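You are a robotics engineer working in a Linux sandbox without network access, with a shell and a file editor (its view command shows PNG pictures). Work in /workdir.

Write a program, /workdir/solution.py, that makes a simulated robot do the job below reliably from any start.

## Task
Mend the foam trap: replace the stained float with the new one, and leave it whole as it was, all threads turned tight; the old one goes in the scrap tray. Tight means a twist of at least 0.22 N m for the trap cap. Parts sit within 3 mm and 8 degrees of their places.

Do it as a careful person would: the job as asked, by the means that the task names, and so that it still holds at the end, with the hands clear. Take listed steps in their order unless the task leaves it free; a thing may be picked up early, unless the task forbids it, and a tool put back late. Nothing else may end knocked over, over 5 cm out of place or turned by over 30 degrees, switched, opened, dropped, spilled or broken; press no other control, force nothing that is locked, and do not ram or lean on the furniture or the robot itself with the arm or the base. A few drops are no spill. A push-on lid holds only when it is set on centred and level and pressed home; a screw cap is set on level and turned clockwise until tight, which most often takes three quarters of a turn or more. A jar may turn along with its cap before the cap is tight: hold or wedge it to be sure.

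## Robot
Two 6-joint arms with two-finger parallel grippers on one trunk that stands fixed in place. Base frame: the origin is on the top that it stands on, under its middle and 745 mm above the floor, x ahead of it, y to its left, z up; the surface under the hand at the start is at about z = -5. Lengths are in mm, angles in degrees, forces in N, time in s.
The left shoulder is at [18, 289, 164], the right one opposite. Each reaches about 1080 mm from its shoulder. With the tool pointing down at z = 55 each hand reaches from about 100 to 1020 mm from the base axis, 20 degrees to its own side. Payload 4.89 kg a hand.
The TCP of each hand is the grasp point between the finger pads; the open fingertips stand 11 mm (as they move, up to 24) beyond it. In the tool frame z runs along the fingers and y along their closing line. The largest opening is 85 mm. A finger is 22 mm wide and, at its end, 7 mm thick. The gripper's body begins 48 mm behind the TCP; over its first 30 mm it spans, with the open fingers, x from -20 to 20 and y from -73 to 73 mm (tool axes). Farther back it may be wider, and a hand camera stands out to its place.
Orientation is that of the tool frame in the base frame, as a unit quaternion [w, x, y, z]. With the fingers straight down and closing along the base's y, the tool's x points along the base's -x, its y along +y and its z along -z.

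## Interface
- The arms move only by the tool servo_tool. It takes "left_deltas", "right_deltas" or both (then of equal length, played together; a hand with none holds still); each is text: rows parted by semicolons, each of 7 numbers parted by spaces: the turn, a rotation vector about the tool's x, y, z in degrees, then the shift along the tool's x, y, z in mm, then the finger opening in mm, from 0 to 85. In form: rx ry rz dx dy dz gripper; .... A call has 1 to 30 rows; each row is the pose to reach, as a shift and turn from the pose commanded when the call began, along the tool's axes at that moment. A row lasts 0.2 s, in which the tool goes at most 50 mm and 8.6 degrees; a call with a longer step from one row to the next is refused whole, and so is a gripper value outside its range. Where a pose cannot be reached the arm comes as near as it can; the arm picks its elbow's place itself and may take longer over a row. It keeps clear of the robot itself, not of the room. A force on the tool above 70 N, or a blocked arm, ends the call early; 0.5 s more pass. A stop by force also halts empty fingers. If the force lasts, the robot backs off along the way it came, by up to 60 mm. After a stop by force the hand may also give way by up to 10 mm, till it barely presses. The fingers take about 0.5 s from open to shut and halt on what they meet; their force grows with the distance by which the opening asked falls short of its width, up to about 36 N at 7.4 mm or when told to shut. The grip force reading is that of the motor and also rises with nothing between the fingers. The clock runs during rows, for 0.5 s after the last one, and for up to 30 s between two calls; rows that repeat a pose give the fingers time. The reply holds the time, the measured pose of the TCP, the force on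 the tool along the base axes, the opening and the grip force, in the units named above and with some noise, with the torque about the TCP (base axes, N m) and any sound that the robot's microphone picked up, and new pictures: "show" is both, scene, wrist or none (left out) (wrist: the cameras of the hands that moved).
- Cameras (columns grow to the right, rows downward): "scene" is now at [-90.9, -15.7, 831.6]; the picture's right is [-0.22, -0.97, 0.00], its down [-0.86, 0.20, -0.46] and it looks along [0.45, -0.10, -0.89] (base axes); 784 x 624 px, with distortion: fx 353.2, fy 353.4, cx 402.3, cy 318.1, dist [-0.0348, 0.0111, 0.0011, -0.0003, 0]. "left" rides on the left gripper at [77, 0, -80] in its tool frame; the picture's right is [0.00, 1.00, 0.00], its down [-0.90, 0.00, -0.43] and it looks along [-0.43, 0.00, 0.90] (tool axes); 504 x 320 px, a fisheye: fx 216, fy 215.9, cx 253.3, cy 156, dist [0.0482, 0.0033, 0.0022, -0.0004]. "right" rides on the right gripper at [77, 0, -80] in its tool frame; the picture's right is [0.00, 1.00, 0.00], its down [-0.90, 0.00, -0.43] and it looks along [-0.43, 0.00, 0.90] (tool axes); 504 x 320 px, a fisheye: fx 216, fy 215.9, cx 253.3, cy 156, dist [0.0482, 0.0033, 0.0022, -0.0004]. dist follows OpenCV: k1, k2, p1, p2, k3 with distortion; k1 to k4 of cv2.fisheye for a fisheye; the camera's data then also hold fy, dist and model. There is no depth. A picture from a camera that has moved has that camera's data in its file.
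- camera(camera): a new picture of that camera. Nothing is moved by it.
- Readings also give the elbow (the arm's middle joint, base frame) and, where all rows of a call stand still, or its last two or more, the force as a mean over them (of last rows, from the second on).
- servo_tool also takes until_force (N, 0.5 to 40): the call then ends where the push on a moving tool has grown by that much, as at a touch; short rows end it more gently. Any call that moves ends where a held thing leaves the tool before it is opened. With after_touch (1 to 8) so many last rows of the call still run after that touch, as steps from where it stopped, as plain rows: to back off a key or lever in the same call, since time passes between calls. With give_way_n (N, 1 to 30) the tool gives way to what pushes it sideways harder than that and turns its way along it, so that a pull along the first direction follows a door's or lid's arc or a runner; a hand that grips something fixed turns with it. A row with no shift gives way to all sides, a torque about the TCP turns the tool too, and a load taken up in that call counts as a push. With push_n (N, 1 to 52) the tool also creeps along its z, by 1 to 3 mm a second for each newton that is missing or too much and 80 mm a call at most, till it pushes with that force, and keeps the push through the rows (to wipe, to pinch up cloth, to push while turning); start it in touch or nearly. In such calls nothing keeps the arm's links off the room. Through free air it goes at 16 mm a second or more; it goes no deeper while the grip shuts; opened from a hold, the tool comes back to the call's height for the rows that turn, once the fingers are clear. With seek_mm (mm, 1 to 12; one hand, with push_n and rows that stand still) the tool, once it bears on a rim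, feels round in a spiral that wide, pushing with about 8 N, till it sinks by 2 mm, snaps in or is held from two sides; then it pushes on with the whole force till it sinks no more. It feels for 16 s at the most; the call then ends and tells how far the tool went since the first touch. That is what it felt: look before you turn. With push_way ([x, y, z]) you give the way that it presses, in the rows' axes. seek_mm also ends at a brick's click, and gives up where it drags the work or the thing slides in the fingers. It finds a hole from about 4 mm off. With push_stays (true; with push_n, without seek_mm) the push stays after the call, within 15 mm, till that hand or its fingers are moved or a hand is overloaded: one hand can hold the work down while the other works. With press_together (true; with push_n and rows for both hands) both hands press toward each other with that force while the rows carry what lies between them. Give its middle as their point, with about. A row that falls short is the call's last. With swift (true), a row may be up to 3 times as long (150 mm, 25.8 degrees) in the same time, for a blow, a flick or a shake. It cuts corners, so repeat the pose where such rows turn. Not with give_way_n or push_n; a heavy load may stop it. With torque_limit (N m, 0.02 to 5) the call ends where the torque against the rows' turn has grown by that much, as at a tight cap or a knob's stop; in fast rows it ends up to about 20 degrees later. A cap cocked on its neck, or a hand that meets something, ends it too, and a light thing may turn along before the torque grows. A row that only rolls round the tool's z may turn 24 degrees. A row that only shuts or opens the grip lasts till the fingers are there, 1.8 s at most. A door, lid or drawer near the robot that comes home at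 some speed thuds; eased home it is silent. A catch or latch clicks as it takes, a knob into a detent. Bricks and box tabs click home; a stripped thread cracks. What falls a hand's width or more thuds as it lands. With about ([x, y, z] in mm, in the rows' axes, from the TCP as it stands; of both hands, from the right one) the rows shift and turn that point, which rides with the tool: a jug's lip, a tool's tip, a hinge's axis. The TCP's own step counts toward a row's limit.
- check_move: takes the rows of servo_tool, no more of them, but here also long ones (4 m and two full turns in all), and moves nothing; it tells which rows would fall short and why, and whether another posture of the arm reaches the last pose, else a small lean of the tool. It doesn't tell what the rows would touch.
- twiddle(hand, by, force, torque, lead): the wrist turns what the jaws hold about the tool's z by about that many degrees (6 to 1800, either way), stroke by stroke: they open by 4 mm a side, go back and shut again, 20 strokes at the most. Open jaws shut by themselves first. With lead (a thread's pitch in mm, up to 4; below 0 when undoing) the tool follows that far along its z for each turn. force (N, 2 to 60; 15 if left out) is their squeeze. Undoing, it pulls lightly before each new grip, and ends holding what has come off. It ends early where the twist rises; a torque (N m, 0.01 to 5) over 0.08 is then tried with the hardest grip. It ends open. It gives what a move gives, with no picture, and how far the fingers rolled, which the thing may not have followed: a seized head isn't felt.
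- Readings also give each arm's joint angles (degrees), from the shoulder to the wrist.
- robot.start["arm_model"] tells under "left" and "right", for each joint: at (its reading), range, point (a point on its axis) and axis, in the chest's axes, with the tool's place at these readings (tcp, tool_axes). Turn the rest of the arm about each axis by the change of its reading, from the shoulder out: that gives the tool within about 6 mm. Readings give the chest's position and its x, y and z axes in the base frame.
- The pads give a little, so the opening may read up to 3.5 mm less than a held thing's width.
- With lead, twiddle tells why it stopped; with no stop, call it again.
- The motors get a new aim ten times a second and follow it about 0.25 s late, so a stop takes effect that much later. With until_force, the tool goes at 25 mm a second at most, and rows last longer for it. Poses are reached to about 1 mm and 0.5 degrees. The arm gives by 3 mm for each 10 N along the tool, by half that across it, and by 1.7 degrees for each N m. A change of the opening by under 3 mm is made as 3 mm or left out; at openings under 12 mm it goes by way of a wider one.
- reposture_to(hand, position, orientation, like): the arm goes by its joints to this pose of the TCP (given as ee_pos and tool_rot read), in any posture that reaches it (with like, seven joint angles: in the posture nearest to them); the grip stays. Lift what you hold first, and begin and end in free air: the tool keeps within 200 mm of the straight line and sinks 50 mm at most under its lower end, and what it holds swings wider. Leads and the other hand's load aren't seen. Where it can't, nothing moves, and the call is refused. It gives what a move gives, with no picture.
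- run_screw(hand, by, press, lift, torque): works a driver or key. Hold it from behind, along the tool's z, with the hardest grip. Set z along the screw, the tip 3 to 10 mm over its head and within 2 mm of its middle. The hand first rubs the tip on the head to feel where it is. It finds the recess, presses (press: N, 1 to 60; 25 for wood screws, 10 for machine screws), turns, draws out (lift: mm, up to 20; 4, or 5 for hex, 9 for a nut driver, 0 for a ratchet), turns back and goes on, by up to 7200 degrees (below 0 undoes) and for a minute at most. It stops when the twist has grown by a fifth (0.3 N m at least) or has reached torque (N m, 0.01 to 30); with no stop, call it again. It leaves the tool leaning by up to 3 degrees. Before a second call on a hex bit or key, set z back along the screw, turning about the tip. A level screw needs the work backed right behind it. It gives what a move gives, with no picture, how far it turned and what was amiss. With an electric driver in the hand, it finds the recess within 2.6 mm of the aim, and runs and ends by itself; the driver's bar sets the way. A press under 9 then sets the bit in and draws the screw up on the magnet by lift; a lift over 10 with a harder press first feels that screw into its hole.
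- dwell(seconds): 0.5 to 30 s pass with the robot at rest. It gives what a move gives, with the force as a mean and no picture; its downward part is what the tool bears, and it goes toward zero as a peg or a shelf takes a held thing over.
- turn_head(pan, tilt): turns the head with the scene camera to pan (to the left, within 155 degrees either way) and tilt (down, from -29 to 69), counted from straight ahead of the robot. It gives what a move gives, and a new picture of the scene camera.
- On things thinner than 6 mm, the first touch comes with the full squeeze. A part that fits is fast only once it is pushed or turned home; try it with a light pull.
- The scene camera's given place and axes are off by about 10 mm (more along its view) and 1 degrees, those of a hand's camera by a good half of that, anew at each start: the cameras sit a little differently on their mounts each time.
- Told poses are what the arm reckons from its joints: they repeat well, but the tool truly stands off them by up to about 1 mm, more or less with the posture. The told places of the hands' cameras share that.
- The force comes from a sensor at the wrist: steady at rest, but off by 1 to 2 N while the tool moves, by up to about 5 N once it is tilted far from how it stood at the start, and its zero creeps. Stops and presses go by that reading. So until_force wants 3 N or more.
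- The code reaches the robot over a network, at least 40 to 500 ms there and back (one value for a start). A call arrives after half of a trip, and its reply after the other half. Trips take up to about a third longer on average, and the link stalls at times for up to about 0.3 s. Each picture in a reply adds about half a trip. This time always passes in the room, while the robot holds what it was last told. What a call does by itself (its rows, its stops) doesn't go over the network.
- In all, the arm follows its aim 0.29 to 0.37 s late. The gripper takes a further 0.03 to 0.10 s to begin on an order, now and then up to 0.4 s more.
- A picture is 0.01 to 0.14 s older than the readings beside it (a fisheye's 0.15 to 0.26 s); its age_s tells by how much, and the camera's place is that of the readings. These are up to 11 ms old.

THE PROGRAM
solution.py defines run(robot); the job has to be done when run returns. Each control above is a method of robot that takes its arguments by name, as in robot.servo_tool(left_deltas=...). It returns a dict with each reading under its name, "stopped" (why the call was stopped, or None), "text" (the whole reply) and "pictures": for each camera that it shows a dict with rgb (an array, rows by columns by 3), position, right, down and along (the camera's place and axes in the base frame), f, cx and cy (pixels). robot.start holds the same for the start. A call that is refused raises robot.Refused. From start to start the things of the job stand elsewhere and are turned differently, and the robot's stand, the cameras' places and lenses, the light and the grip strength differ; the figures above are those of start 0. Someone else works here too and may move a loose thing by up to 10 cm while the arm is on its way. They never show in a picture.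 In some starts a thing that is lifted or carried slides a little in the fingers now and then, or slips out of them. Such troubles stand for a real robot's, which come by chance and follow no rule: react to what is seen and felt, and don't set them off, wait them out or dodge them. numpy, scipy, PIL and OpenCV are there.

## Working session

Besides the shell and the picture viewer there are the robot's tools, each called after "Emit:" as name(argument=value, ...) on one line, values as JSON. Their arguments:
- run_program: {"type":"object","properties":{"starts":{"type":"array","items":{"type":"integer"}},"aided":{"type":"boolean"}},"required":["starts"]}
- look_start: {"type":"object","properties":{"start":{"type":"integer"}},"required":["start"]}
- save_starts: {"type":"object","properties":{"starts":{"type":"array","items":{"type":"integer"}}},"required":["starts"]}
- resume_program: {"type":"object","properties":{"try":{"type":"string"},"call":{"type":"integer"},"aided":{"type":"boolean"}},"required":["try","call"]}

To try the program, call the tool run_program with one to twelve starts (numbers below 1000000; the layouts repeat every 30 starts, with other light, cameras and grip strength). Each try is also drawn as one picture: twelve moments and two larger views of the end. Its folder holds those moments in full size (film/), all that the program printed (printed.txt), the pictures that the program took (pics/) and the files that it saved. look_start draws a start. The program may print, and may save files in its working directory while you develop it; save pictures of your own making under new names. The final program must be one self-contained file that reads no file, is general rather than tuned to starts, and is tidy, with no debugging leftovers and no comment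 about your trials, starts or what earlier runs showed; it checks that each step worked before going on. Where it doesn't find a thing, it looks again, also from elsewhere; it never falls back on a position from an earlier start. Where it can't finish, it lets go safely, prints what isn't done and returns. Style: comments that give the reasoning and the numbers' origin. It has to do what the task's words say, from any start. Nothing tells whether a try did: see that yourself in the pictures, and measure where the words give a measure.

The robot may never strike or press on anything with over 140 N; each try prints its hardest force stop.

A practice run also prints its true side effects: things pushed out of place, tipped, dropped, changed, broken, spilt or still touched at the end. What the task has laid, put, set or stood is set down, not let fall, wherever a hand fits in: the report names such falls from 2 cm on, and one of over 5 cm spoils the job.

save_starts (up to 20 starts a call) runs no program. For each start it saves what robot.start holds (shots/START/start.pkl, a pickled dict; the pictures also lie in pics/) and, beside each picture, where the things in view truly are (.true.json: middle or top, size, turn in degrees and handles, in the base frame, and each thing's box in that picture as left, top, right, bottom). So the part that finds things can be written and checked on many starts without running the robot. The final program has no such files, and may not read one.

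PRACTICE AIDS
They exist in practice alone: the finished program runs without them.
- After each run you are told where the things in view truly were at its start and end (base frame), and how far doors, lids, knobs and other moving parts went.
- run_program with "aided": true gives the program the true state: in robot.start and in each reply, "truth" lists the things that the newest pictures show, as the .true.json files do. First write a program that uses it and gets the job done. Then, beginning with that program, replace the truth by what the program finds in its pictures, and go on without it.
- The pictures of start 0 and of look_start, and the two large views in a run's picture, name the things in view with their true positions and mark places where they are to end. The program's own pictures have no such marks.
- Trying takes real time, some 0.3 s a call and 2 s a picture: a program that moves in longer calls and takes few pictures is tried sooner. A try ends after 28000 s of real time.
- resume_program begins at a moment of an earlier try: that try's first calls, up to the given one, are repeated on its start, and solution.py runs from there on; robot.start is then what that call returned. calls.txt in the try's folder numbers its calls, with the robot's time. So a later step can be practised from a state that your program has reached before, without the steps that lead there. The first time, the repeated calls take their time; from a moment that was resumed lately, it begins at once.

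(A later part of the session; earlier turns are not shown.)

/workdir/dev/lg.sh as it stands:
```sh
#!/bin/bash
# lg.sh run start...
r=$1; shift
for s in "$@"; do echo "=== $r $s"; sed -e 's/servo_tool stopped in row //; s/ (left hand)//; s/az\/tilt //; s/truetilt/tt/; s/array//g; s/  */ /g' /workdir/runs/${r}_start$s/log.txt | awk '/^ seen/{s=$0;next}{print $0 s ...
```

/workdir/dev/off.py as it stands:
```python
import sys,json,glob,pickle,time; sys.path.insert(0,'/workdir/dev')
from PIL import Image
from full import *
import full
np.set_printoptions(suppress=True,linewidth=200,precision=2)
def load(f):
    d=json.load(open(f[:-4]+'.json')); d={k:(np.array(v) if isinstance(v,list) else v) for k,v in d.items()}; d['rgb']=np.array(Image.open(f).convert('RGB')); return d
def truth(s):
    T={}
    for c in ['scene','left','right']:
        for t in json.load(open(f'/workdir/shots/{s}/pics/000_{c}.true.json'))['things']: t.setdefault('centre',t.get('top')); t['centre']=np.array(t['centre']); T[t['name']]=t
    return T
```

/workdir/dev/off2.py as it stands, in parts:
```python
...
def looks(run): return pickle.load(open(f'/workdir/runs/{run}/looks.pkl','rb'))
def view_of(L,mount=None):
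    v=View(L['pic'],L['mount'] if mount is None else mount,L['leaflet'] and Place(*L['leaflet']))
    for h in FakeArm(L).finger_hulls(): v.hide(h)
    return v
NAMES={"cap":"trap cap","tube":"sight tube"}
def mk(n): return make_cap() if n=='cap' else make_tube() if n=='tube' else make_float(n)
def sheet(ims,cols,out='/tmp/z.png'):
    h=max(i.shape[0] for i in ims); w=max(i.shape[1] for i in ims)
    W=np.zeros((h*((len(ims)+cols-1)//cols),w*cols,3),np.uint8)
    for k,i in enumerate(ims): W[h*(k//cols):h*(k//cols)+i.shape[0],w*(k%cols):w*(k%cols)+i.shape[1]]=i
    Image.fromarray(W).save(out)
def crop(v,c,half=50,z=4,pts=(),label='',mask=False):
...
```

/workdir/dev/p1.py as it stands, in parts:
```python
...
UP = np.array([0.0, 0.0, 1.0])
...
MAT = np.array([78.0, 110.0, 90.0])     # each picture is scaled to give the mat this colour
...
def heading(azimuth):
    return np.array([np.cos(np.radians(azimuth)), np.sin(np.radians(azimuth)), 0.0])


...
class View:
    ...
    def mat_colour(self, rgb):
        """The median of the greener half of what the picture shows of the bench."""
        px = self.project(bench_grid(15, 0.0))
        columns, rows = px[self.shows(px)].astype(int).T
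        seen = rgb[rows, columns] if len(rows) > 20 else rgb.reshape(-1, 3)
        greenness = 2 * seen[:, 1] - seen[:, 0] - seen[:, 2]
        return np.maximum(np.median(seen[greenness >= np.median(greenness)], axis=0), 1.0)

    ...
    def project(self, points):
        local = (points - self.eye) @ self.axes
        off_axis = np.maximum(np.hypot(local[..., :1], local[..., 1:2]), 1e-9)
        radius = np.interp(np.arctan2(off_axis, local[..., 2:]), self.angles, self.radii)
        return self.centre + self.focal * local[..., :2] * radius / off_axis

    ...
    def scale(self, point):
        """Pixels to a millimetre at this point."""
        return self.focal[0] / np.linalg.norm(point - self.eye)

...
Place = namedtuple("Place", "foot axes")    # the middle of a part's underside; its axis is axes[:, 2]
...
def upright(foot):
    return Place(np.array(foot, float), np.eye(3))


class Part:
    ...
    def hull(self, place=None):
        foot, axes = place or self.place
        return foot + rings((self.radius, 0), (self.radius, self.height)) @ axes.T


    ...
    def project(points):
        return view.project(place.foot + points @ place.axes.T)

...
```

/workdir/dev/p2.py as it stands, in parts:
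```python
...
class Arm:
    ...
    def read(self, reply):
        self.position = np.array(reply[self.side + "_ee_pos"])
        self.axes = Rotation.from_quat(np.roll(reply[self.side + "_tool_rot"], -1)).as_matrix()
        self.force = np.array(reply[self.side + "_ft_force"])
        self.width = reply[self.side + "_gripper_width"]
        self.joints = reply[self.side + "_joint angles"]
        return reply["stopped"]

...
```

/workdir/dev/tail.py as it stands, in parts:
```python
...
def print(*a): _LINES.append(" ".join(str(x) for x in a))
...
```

```bash
cd /workdir; dev/lg.sh 013 4 6 8 9 | grep -v "hold.*False" | sed 's/mid_t.*TRUE_T/T/; s/seen.*//' | cut -c1-170
```

```text
=== 013 4
[33 41s pic9] survey trap [220.2 91.8 -10.1] mount [ 2. 2.6 -5.2 -0.1 -0.3 -0.4] tray [ 281.1 -112.7 -10.1] new [320.4 106.3 -10.1] leaflet [388. -25. -10.1]
[39 52s pic10] hold cap True [135. 0.] T [ 0.3 -0. 11.7] tt 0 
 [40 119s] twiddle [220.3, 91.4, 144.8] [0.6, 0.6, -0.3] w 65.6 {'fingers rolled': -870.0, 'strokes': 6}
 [41 175s] twiddle it has come off its thread and is still held [219.9, 91.8, 151.5] [0.4, -0.1, -0.8] w 54.0 {'fingers rolled': -541.0, 'strokes': 6}
 [50 190s] 7: TOUCH [435.1, 330.0, 17.1] [0.4, 0.9, 0.6] w 54.0 
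[51 191s pic13] release [435.1 330.2 0. ]
[59 203s pic14] hold tube True [135. 0.] T [ 0.4 0.2 29.3] tt 0 
[62 210s pic15] hold tube True [135. 0.] T [-0.1 0.2 30.1] tt 0 
[66 217s pic16] hold tube True [-30. -3.2] T [-0.4 0.1 29. ] tt 3 
 [72 227s] 6: TOUCH [103.2, -148.6, 66.6] [0.8, -0.4, 0.6] w 52.4 
[73 229s pic16] release [ 104.7 -149.7 0. ]
[82 246s pic17] hold stained float True [135. 40.] T [-3.4 0.3 13.8] tt 0 
[84 251s pic18] hold stained float True [135. 40.] T [-3.2 -0.1 13.7] tt 0 
 [97 270s] 9: TOUCH [283.6, -122.5, 24.0] [-0.1, 0.0, -1.0] w 32.8 
[98 272s pic23] release [ 280.3 -117.2 3.5]
[144 335s pic35] hold new float True [240. 40.] T [-4.3 -0.1 12.9] tt 0 
 [153 352s] 6: TOUCH [224.6, 87.2, 68.5] [0.1, 0.4, 0.6] w 33.2 
[155 353s pic38] release [220.2 91.8 49. ]
[167 368s pic41] hold tube True [105. 30.] T [-10.3 -0.3 29.7] tt 0 
[172 374s pic43] hold tube True [135. 30.1] T [-10.9 0.3 29.7] tt 0 
 [177 381s] 6: TOUCH [225.3, 86.3, 198.9] [0.9, 0.2, -0.6] w 52.4 
[179 382s pic44] hold tube True [135. 8.7] T [-11. 0.3 29.3] tt 24 
 [184 390s] 7: TOUCH [223.2, 89.2, 184.1] [0.7, -0.2, -0.4] w 52.0 
 [191 397s] 4: TOUCH [223.5, 88.9, 181.4] [0.5, 0.1, -0.9] w 52.0 
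 [195 402s] 4: TOUCH [225.1, 87.8, 178.4] [0.3, 0.6, -0.5] w 52.0 
 [199 406s] 3: TOUCH [223.9, 89.9, 179.0] [0.9, 0.8, -1.0] w 52.0 
 [203 410s] 4: TOUCH [223.5, 89.2, 177.2] [0.9, 0.0, -0.3] w 52.0 
 [210 418s] 3: TOUCH [221.5, 87.9, 176.9] [1.3, 0.0, -0.2] w 51.6 
 [216 424s] 4: TOUCH [222.7, 87.0, 174.5] [1.2, -0.2, 0.0] w 51.6 
 [220 429s] 3: TOUCH [224.5, 86.9, 173.7] [0.3, -0.7, -0.5] w 51.6 
 [224 433s] 3: TOUCH [226.5, 88.1, 173.2] [0.7, -0.4, -0.3] w 51.6 
 [231 440s] 3: TOUCH [224.1, 90.6, 174.6] [0.8, 0.0, 0.0] w 51.6 
 [235 445s] 3: TOUCH [222.1, 90.3, 175.2] [0.9, 0.3, -0.1] w 51.6 
Stopped: the tube doesn't go on. Not done: putting the tube back; putting the cap back; turning the cap tight.
 [238 448s] 3: TOUCH [222.0, 91.0, 175.2] [1.3, -0.8, 0.0] w 51.6 
[239 449s pic55] release [218.8 94.5 104.1]
=== 013 6
[30 41s pic8] survey trap [198.7 -0.8 -9.4] mount [-0.9 3.1 2.4 -0.3 0.3 -0.1] tray [ 135.3 -170. -9.4] new [288.8 116.4 -9.4] leaflet [437. 31. -9.4]
[36 51s pic9] hold cap True [120. 0.] T [ 1.3 -0.1 11.2] tt 0 
 [37 118s] twiddle [198.5, -0.7, 145.0] [-0.1, -0.2, 0.4] w 67.9 {'fingers rolled': -880.0, 'strokes': 6}
 [38 150s] twiddle it has come off its thread and is still held [198.1, -0.8, 151.3] [0.0, -0.7, -0.9] w 53.9 {'fingers rolled': -360.0, 'strokes': 3}
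[45 160s pic12] hold cap True [120. -0.2] T [0.7 0.4 9.9] tt 1 
 [51 170s] 6: TOUCH [315.1, -300.3, 16.7] [0.1, -0.4, 0.7] w 53.9 
[52 172s pic12] release [ 315.1 -300.2 0. ]
[61 185s pic13] hold tube True [120. 0.] T [ 1.8 0.1 31. ] tt 0 
 [70 203s] 7: TOUCH [330.5, 269.9, 67.1] [0.0, -0.4, 0.4] w 51.6 
[71 204s pic15] release [329.8 269.6 0. ]
[77 216s pic16] hold stained float True [120. 40.] T [-2.8 -0.3 14.9] tt 0 
Stopped: the arm was stopped on its way: the arm fell short. Not done: putting the stained float in the tray; putting the new float on the rod; putting the tube back; put
 [86 238s] 4: TOUCH [149.2, -237.8, 42.9] [-1.5, 0.7, -0.2] w 33.9 
[87 240s pic18] release [ 147.4 -231.7 21.7]
=== 013 8
[33 49s pic9] survey trap [262. 41.8 -6.5] mount [ -2.3 -2.7 -10.6 -0.1 -0. -0.3] tray [364.1 -97. -6.5] new [108.9 -91.9 -6.5] leaflet [507. 66. -6.5]
[39 61s pic10] hold cap True [135. 0.] T [ 0.6 0.5 12.1] tt 0 
 [40 128s] twiddle [261.7, 41.9, 147.9] [-0.5, 0.2, 0.1] w 65.7 {'fingers rolled': -870.0, 'strokes': 6}
 [41 211s] twiddle [261.8, 42.0, 151.4] [-0.7, -0.1, 0.4] w 65.7 {'fingers rolled': -618.0, 'strokes': 8}
 [42 281s] twiddle [261.4, 41.7, 155.0] [-0.6, 0.2, 0.5] w 67.6 {'fingers rolled': -518.0, 'strokes': 8}
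 [43 334s] twiddle it has come off its thread and is still held [261.3, 42.1, 163.7] [-0.3, 0.2, -0.7] w 53.6 {'fingers rolled': -471.0, 'strokes': 6}
[44 334s pic11] hold cap True [292.2 0. ] T [-0.1 -0.3 18.7] tt 3 
 [55 355s] 6: TOUCH [330.2, 209.9, 27.8] [0.1, -0.3, 0.9] w 53.6 
[56 357s pic13] release [329.8 210. 0. ]
[64 370s pic14] hold tube True [135. 0.] T [ 0.8 0.6 30.3] tt 0 
[70 382s pic16] hold tube True [120. 0.] T [ 0.9 -0.4 30.9] tt 0 
 [74 390s] 7: TOUCH [317.3, -288.3, 70.1] [-0.4, 0.2, 0.0] w 52.4 
[75 392s pic16] release [ 315.1 -286.1 0. ]
[84 409s pic17] hold stained float True [135. 40.] T [-3.9 0.1 14.7] tt 0 
 [95 428s] 7: TOUCH [367.2, -104.4, 27.7] [-0.4, -0.3, 2.7] w 32.8 
[96 429s pic21] release [362.9 -99.9 3.5]
[117 462s pic27] hold new float True [120. 40.] T [-4.2 0.3 13.9] tt 0 
 [121 468s] 8: the held thing left the tool [220.4, 12.5, 174.0] [-0.5, -0.1, 1.7] w 0.0 {'heard': 'thud'}
The new float has to be taken again: it has slipped out
Stopped: the hand can't get at the new float. Not done: putting the new float on the rod; putting the tube back; putting the cap back; turning the cap tight.
=== 013 9
[33 49s pic9] survey trap [264.7 16.4 -3.5] mount [ 3. 1.6 0.3 0.1 0.5 -0.8] tray [ 322.1 -223.1 -3.5] new [ 124.3 -134.5 -3.5] leaflet [472. 59. -3.5]
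[42 65s pic10] hold cap True [135. 0.] T [ 0.8 0.8 12.2] tt 0 
 [43 134s] twiddle [264.9, 16.6, 152.3] [0.5, 0.2, -0.3] w 66.4 {'fingers rolled': -870.0, 'strokes': 6}
 [44 166s] twiddle it has come off its thread and is still held [264.3, 16.6, 158.8] [0.4, -0.2, -0.7] w 52.1 {'fingers rolled': -360.0, 'strokes': 3}
[45 166s pic11] hold cap True [284.5 0. ] T [-0.4 0.3 12.8] tt 0 
 [56 188s] 6: TOUCH [314.8, 195.1, 24.1] [0.3, 0.3, 1.0] w 52.1 
[57 189s pic13] release [314.9 194.9 0. ]
[66 204s pic14] hold tube True [135. 0.] T [ 0.9 -0.5 30.8] tt 0 
[72 217s pic16] hold tube True [195. -0.2] T [ 1.3 -0.4 31.4] tt 0 
 [78 228s] 5: TOUCH [455.0, 422.2, 73.4] [0.6, 0.5, 0.9] w 52.1 
[79 230s pic16] release [450.1 420. 0. ]
[88 248s pic17] hold stained float True [135. 40.] T [-3.6 -0.5 14.9] tt 0 
[90 253s pic18] hold stained float True [135. 40.] T [-3.8 -0.1 14.3] tt 0 
[102 263s pic20] hold stained float True [135. 39.5] T [-4.4 -0.1 11.8] tt 2 
 [105 270s] 10: TOUCH [327.1, -235.2, 29.0] [0.7, -1.3, 1.1] w 32.8 
[106 272s pic21] release [ 324.3 -232.8 3.5]
[123 298s pic25] hold new float True [120. 40.] T [-3.3 0.1 14.3] tt 0 
 [135 319s] 6: TOUCH [269.2, 11.5, 75.0] [1.2, -1.1, 1.0] w 34.0 
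[137 322s pic28] release [264.7 16.4 49. ]
[147 337s pic31] hold tube True [195. 0.] T [ 1. -0.4 30.9] tt 0 
[149 339s pic32] hold tube True [195. 0.] T [ 0.6 -0.3 54.8] tt 0 
 [151 342s] 7: the held thing left the tool [417.1, 340.1, 249.4] [0.2, 0.2, -0.4] w 0.0 {'heard': 'thud'}
The tube has to be taken again: it has slipped out
Stopped: the tube is nowhere in sight. Not done: putting the tube back; putting the cap back; turning the cap tight.
```

```bash
cd /workdir; cat > /tmp/c.py <<'E'
exec(open('/workdir/dev/off2.py').read())
import os
for run in sorted(os.listdir('/workdir/runs')):
    if not os.path.exists(f'/workdir/runs/{run}/looks.pkl') or run<sys.argv[1]: continue
    prev=None
    for i,L in enumerate(looks(run)):
        t=L['held'] and L['truth'].get(NAMES.get(L['held'],L['held']))
        if not t: prev=None if not L['held'] else prev; continue
        T=(t['centre']-L['pos'])@L['axes']
        if prev is not None and prev[0]==L['held'] and (np.linalg.norm(T-prev[1])>1.9 or t['tilt']>3): print(run,i,L['held'],'call',prev[2],L['call'],prev[1],'->',T,'world',L['axes']@(T-prev[1]),'tilt',t['tilt'],'w',L['width'])
        prev=(L['held'],T,L['call'])
E
python3 /tmp/c.py 011
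```

```text
011_start1 11 cap call 39 43 [-0.55  0.13 10.8 ] -> [-0.13 -0.19 14.7 ] world [ 0.4  -0.26 -3.91] tilt 2 w 52.4
012_start4 11 cap call 40 44 [ 0.94 -0.17 11.9 ] -> [ 0.01  0.19 15.5 ] world [-0.56  0.79 -3.61] tilt 2 w 52.4
013_start4 20 stained float call 87 89 [-2.95  0.35 13.83] -> [-3.16 -0.14 13.86] world [-0.32 -0.42 -0.07] tilt 30 w 32.8
013_start4 21 stained float call 89 91 [-3.16 -0.14 13.86] -> [-3.03  0.24 13.48] world [-0.07  0.38  0.39] tilt 30 w 32.8
013_start4 44 tube call 172 179 [-10.86   0.34  29.7 ] -> [-11.     0.34  29.3 ] world [ 0.13 -0.15  0.37] tilt 24 w 52.4
013_start4 45 tube call 179 186 [-11.     0.34  29.3 ] -> [-18.52   0.45  19.42] world [ 7.97 -7.83  5.41] tilt 48 w 52.0
013_start4 46 tube call 186 193 [-18.52   0.45  19.42] -> [-17.89  -0.27  18.02] world [-0.45 -0.54  1.54] tilt 52 w 52.0
013_start4 47 tube call 193 197 [-17.89  -0.27  18.02] -> [-18.35   0.32  17.88] world [ 0.74  0.08 -0.09] tilt 53 w 52.0
013_start4 48 tube call 197 201 [-18.35   0.32  17.88] -> [-19.     0.38  15.88] world [ 1.1 -1.   1.5] tilt 57 w 52.0
013_start4 49 tube call 201 205 [-19.     0.38  15.88] -> [-18.73   0.05  16.67] world [-0.66  0.18 -0.58] tilt 57 w 52.0
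013_start4 50 tube call 205 212 [-18.73   0.05  16.67] -> [-18.45   0.39  14.78] world [ 0.65 -0.17  1.82] tilt 61 w 51.6
013_start4 51 tube call 212 218 [-18.45   0.39  14.78] -> [-18.81   0.31  15.01] world [ 0.1  -0.21 -0.37] tilt 61 w 51.6
013_start4 52 tube call 218 222 [-18.81   0.31  15.01] -> [-18.58   0.31  14.23] world [ 0.1 -0.1  0.8] tilt 61 w 51.6
013_start4 53 tube call 222 226 [-18.58   0.31  14.23] -> [-18.76   0.1   14.13] world [-0.  -0.3  0. ] tilt 61 w 51.6
013_start4 54 tube call 226 233 [-18.76   0.1   14.13] -> [-18.12   0.25  14.62] world [-0.46  0.67 -0.14] tilt 62 w 51.6
013_start4 55 tube call 233 237 [-18.12   0.25  14.62] -> [-18.45  -0.04  14.34] world [ 0.1 -0.5  0.1] tilt 62 w 51.6
013_start6 10 cap call 36 39 [ 1.25 -0.13 11.2 ] -> [-0.73 -0.01 10.31] world [-0.44  1.94  0.9 ] tilt 1 w 53.9
013_start7 33 tube call 135 138 [ 0.8  -0.05 30.2 ] -> [ 0.23 -0.32 36.2 ] world [ 0.21 -0.57 -6.  ] tilt 1 w 51.6
013_start7 39 cap call 158 161 [ 0.57 -0.14 10.5 ] -> [ 0.24 -0.94 24.33] world [ -0.72  -0.4  -13.83] tilt 2 w 51.3
013_start8 11 cap call 39 44 [ 0.64  0.49 12.1 ] -> [-0.11 -0.3  18.71] world [ 0.61  0.88 -6.61] tilt 3 w 53.6
013_start9 19 stained float call 90 98 [-3.77 -0.06 14.25] -> [-4.39 -0.11 11.84] world [ 1.94 -0.58  1.46] tilt 2 w 32.8
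013_start9 32 tube call 147 149 [ 1.03 -0.41 30.9 ] -> [ 0.58 -0.27 54.8 ] world [  0.4   0.3 -23.9] tilt 0 w 51.7
```

```bash
cd /workdir; cat > /tmp/b.py <<'E'
exec(open('/workdir/dev/off2.py').read())
ims=[]
for run,i in (('013_start2',10),('013_start2',12),('013_start2',36),('013_start2',37),('013_start2',38),('013_start3',10),('013_start7',39),('013_start1',16),('013_start4',41),('013_start4',43),('013_start9',32),('013_start5',20)):
    L=looks(run)[i]; v=view_of(L); n=L['held'] or 'cap'; t=L['truth'].get(NAMES[n])
    if not t: print(run,i,'none'); continue
    c3=np.array(t['centre']); c3[2]=np.mean(t['foot_top_z']); p=mk(n); pl=upright(c3-p.height/2*UP)
    ims.append(crop(v,np.array([253,205]),90,2.6,[(v.project(pl.foot+o.points),(0,255,255)) for o in p.outlines],label=f'{run} {i}'))
sheet(ims,4)
E
python3 /tmp/b.py
```

```text
(no output)
```

View /tmp/z.png

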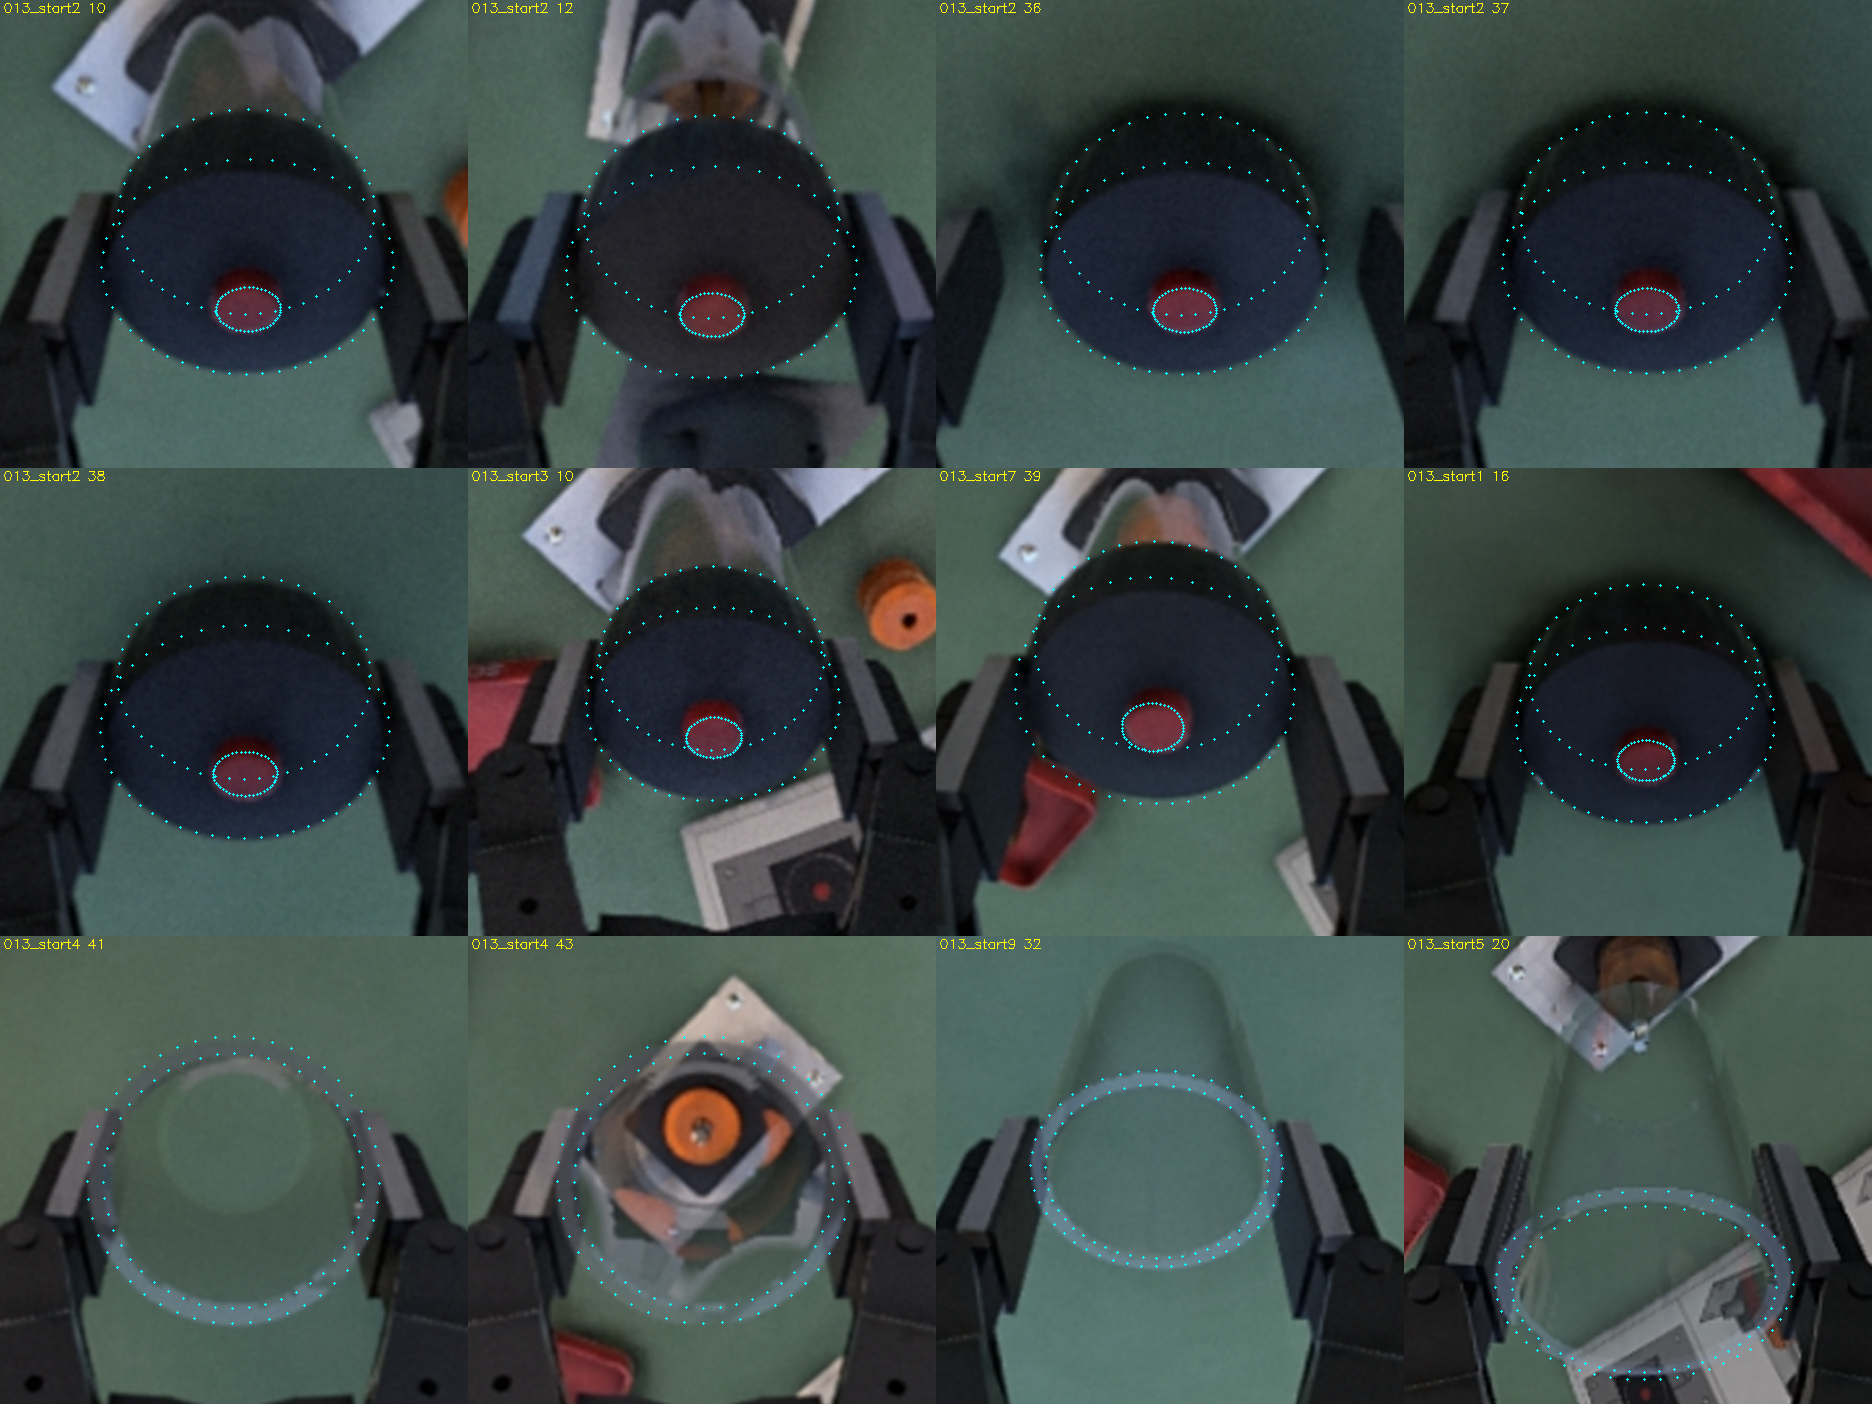

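```bash
cd /workdir; cat > /tmp/b.py <<'E'
exec(open('/workdir/dev/off2.py').read())
ims=[]
for run,n,k in (('013_start5','sight tube',6),('013_start9','sight tube',6),('013_start8','new float',4)):
    Ls=looks(run)
    for i in range(len(Ls)-k,len(Ls)):
        L=Ls[i]; v=view_of(L); t=L['truth'].get(n); im=np.array(L['pic']['rgb'],np.uint8)
        print(run,i,t and (t['centre'],t['tilt'],t['yaw']))
        ims.append(cv2.putText(im,f'{run} {i}',(3,14),0,0.5,(255,255,0),1))
sheet(ims,4)
E
python3 /tmp/b.py; ls runs/013_start9/film
```

```text
013_start5 21 ([-37.0, -132.0, 25.0], 90, 86.0)
013_start5 22 ([-37.0, -132.0, 25.0], 90, 86.0)
013_start5 23 ([-37.0, -132.0, 25.0], 90, 86.0)
013_start5 24 ([-37.0, -132.0, 25.0], 90, 86.0)
013_start5 25 ([-37.0, -132.0, 25.0], 90, 86.0)
013_start5 26 ([-37.0, -132.0, 25.0], 90, 86.0)
013_start9 33 ([448.0, 489.0, 23.0], 90, 3.0)
013_start9 34 ([448.0, 489.0, 23.0], 90, 3.0)
013_start9 35 ([448.0, 489.0, 23.0], 90, 3.0)
013_start9 36 ([448.0, 489.0, 23.0], 90, 3.0)
013_start9 37 ([448.0, 489.0, 23.0], 90, 3.0)
013_start9 38 ([448.0, 489.0, 23.0], 90, 3.0)
013_start8 25 ([115.0, -39.0, 10.0], 0, -94.0)
013_start8 26 ([115.0, -39.0, 10.0], 0, -94.0)
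013_start8 27 ([117.0, -39.0, 10.0], 0, -94.0)
013_start8 28 ([117.0, -39.0, 40.0], 0, -95.0)
00_0s.png
01_10s.png
02_30s.png
03_41s.png
04_61s.png
05_166s.png
06_196s.png
07_222s.png
08_263s.png
09_293s.png
10_346s.png
11_374s.png
```

View /tmp/z.png

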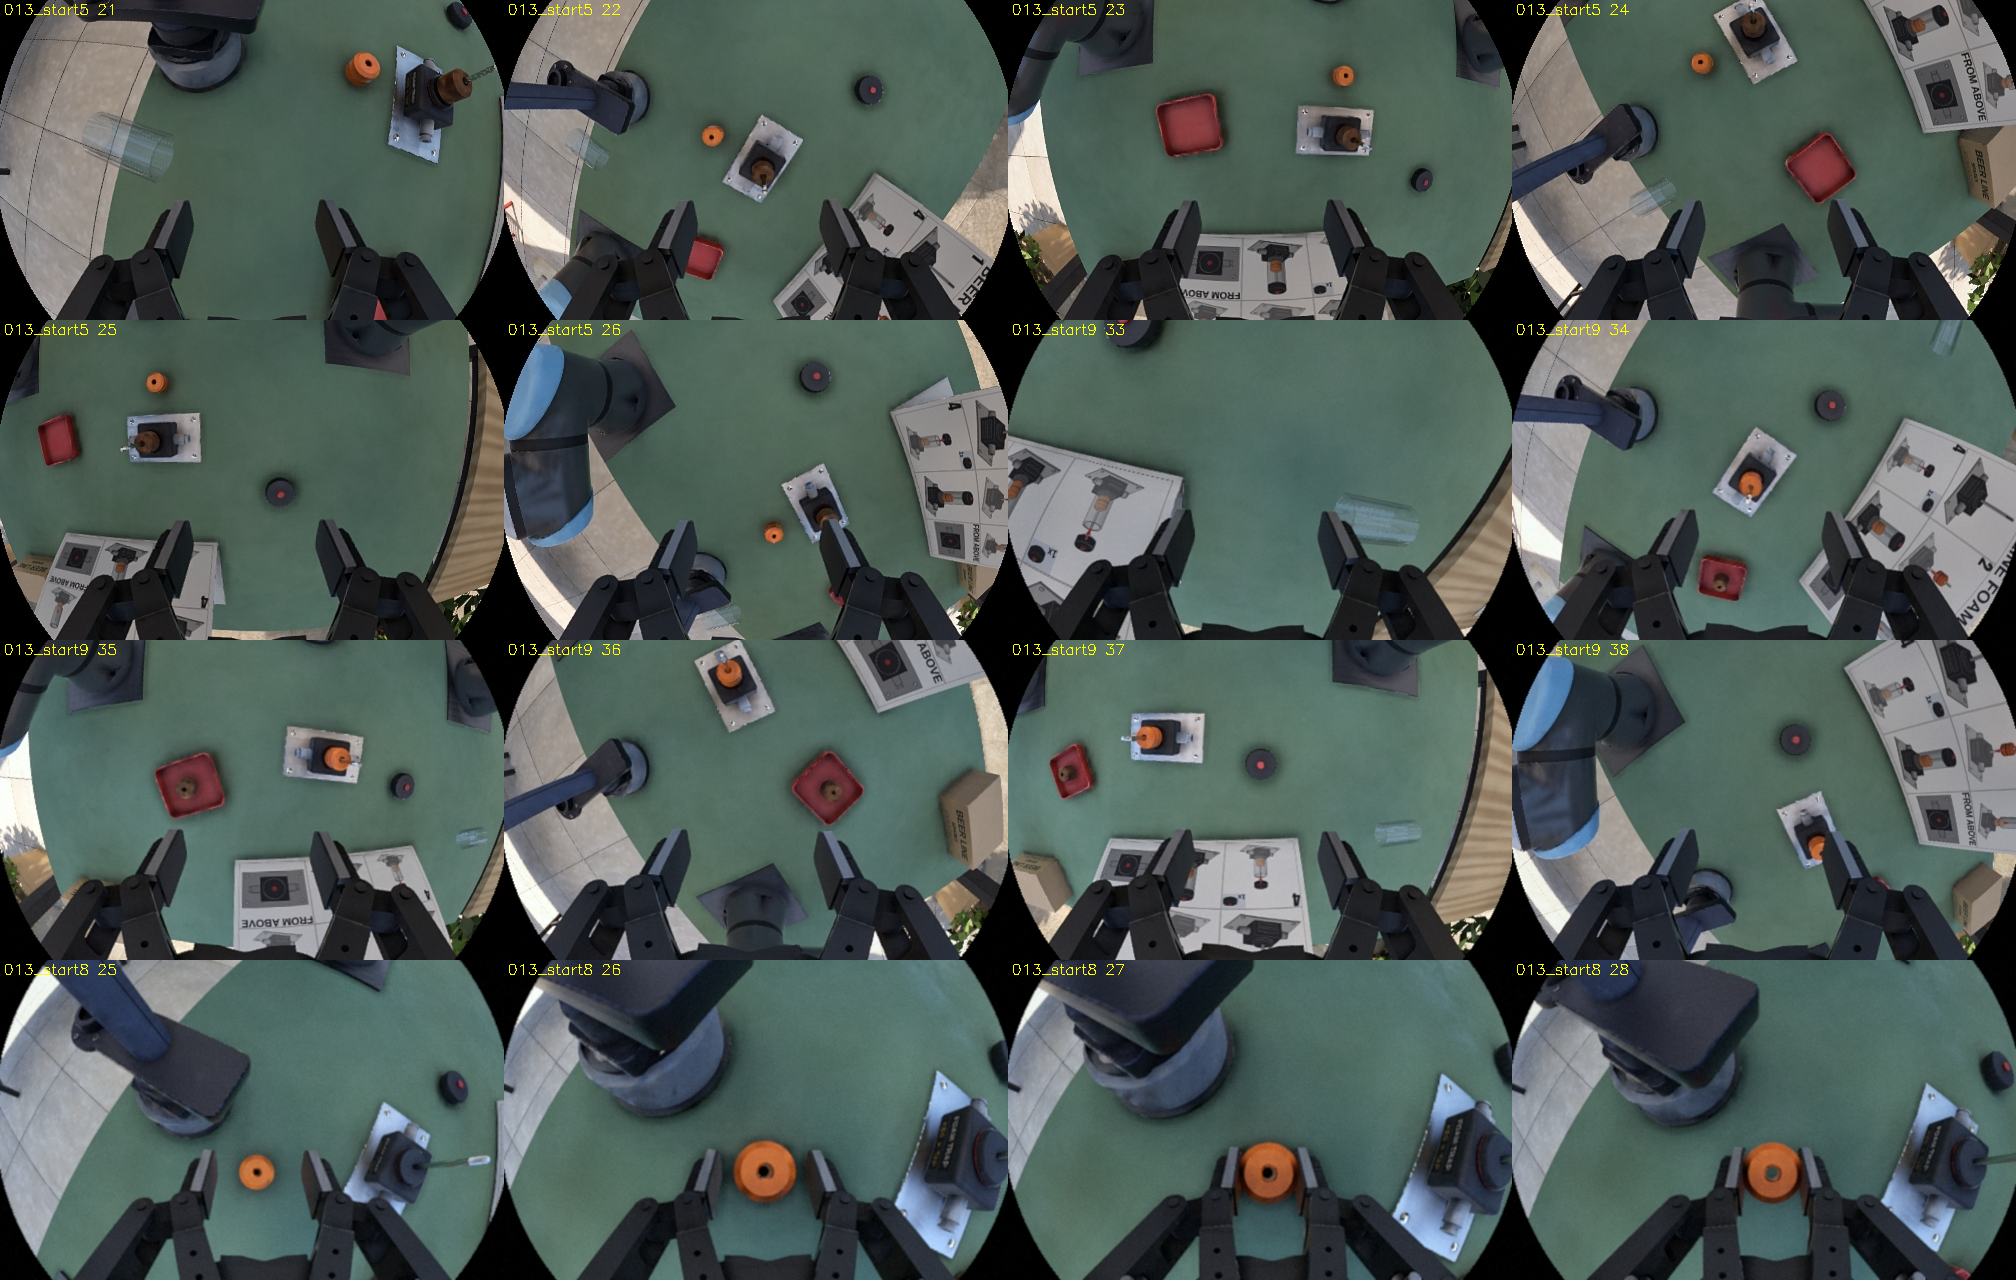

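View /workdir/runs/013_start9/film.png

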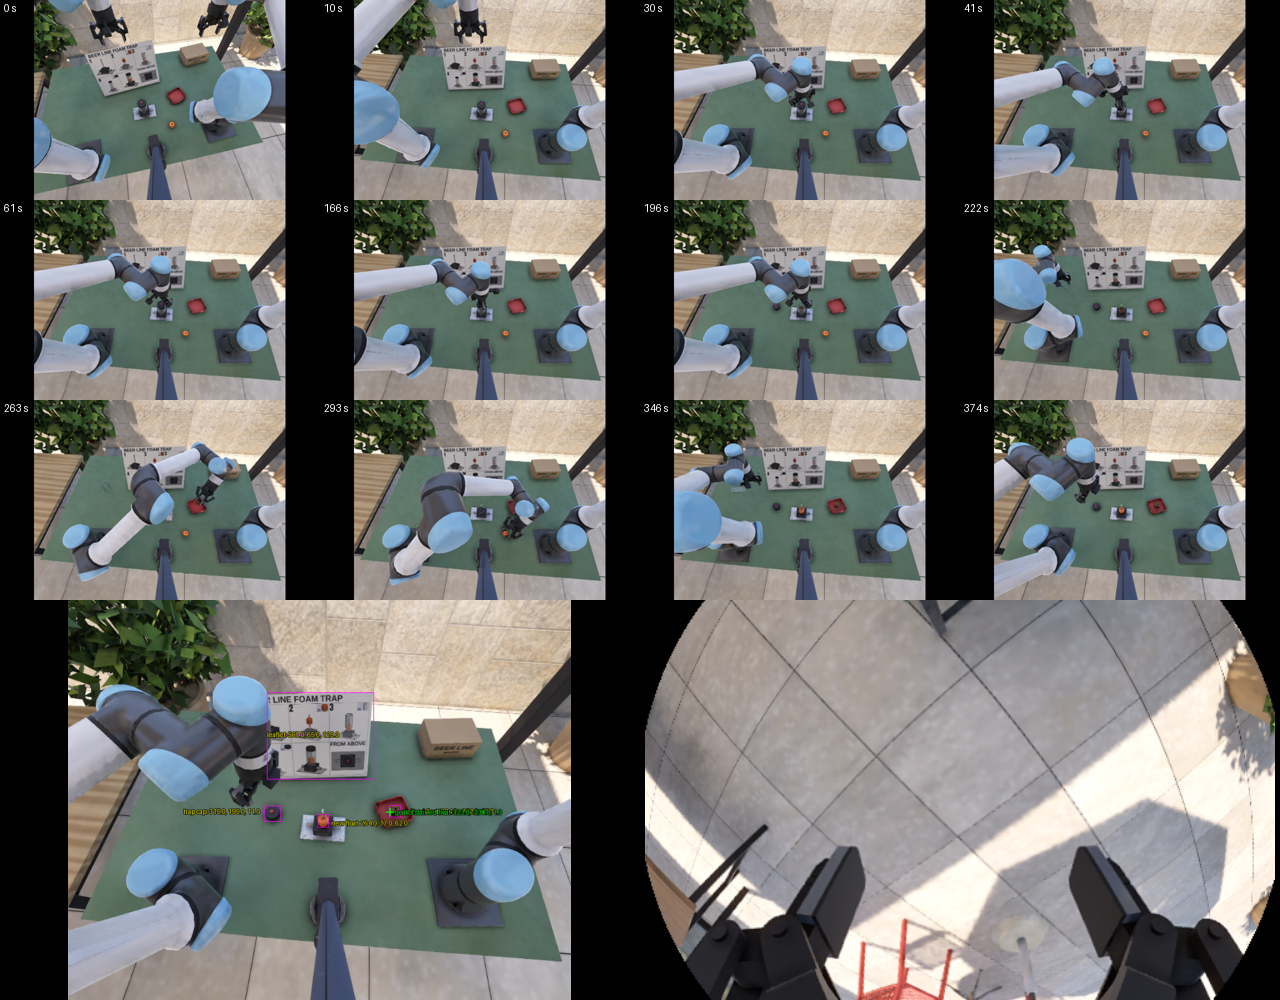

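```bash
cd /workdir; cat > /tmp/b.py <<'E'
exec(open('/workdir/dev/off2.py').read())
ims=[]
for run,i in (('013_start5',21),('013_start5',24),('013_start9',33),('013_start9',35),('013_start9',37)):
    L=looks(run)[i]; v=view_of(L); t=L['truth'].get('sight tube')
    c3=np.array(t['centre']); c=v.project(c3); half=85*v.scale(c3)
    a=heading(t['yaw']+90); ax=np.column_stack([np.cross(UP,a)*-1,-UP,a]); p=mk('tube'); pl=Place(c3-45*a,ax)
    ims.append(crop(v,c,half,190/half,[(v.project(p.hull(pl))[::3],(255,0,0))],label=f'{run} {i}'))
    rgb=cv2.GaussianBlur(np.asarray(L['pic']['rgb'],np.float32),(0,0),0.7); rgb=rgb*MAT/v.mat_colour(rgb); r,g,b=np.moveaxis(rgb,-1,0)
    print(rgb[int(c[1]),int(c[0])],rgb[int(c[1]-half*.6),int(c[0])])
    for ch in ((b-90)*3+100,(r-78)*3+100, (r+b-1.2*g-36)*4+70, ((r+b)/(2*g+1)-0.764)*600+100):
        v.picture=dict(v.picture,rgb=np.repeat(np.clip(ch,0,255)[...,None],3,-1)); ims.append(crop(v,c,half,190/half))
sheet(ims,5)
E
python3 /tmp/b.py
```

```text
[ 98.99 127.86 120.71] [123.94 126.76 109.87]
[119.98 145.1  140.84] [ 76.4  106.99  85.  ]
[102.85 134.69 128.68] [ 78.92 110.98  93.89]
[105.01 139.62 140.48] [ 80.76 113.67  94.41]
[ 96.54 127.89 123.43] [ 76.77 109.01  91.48]
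```

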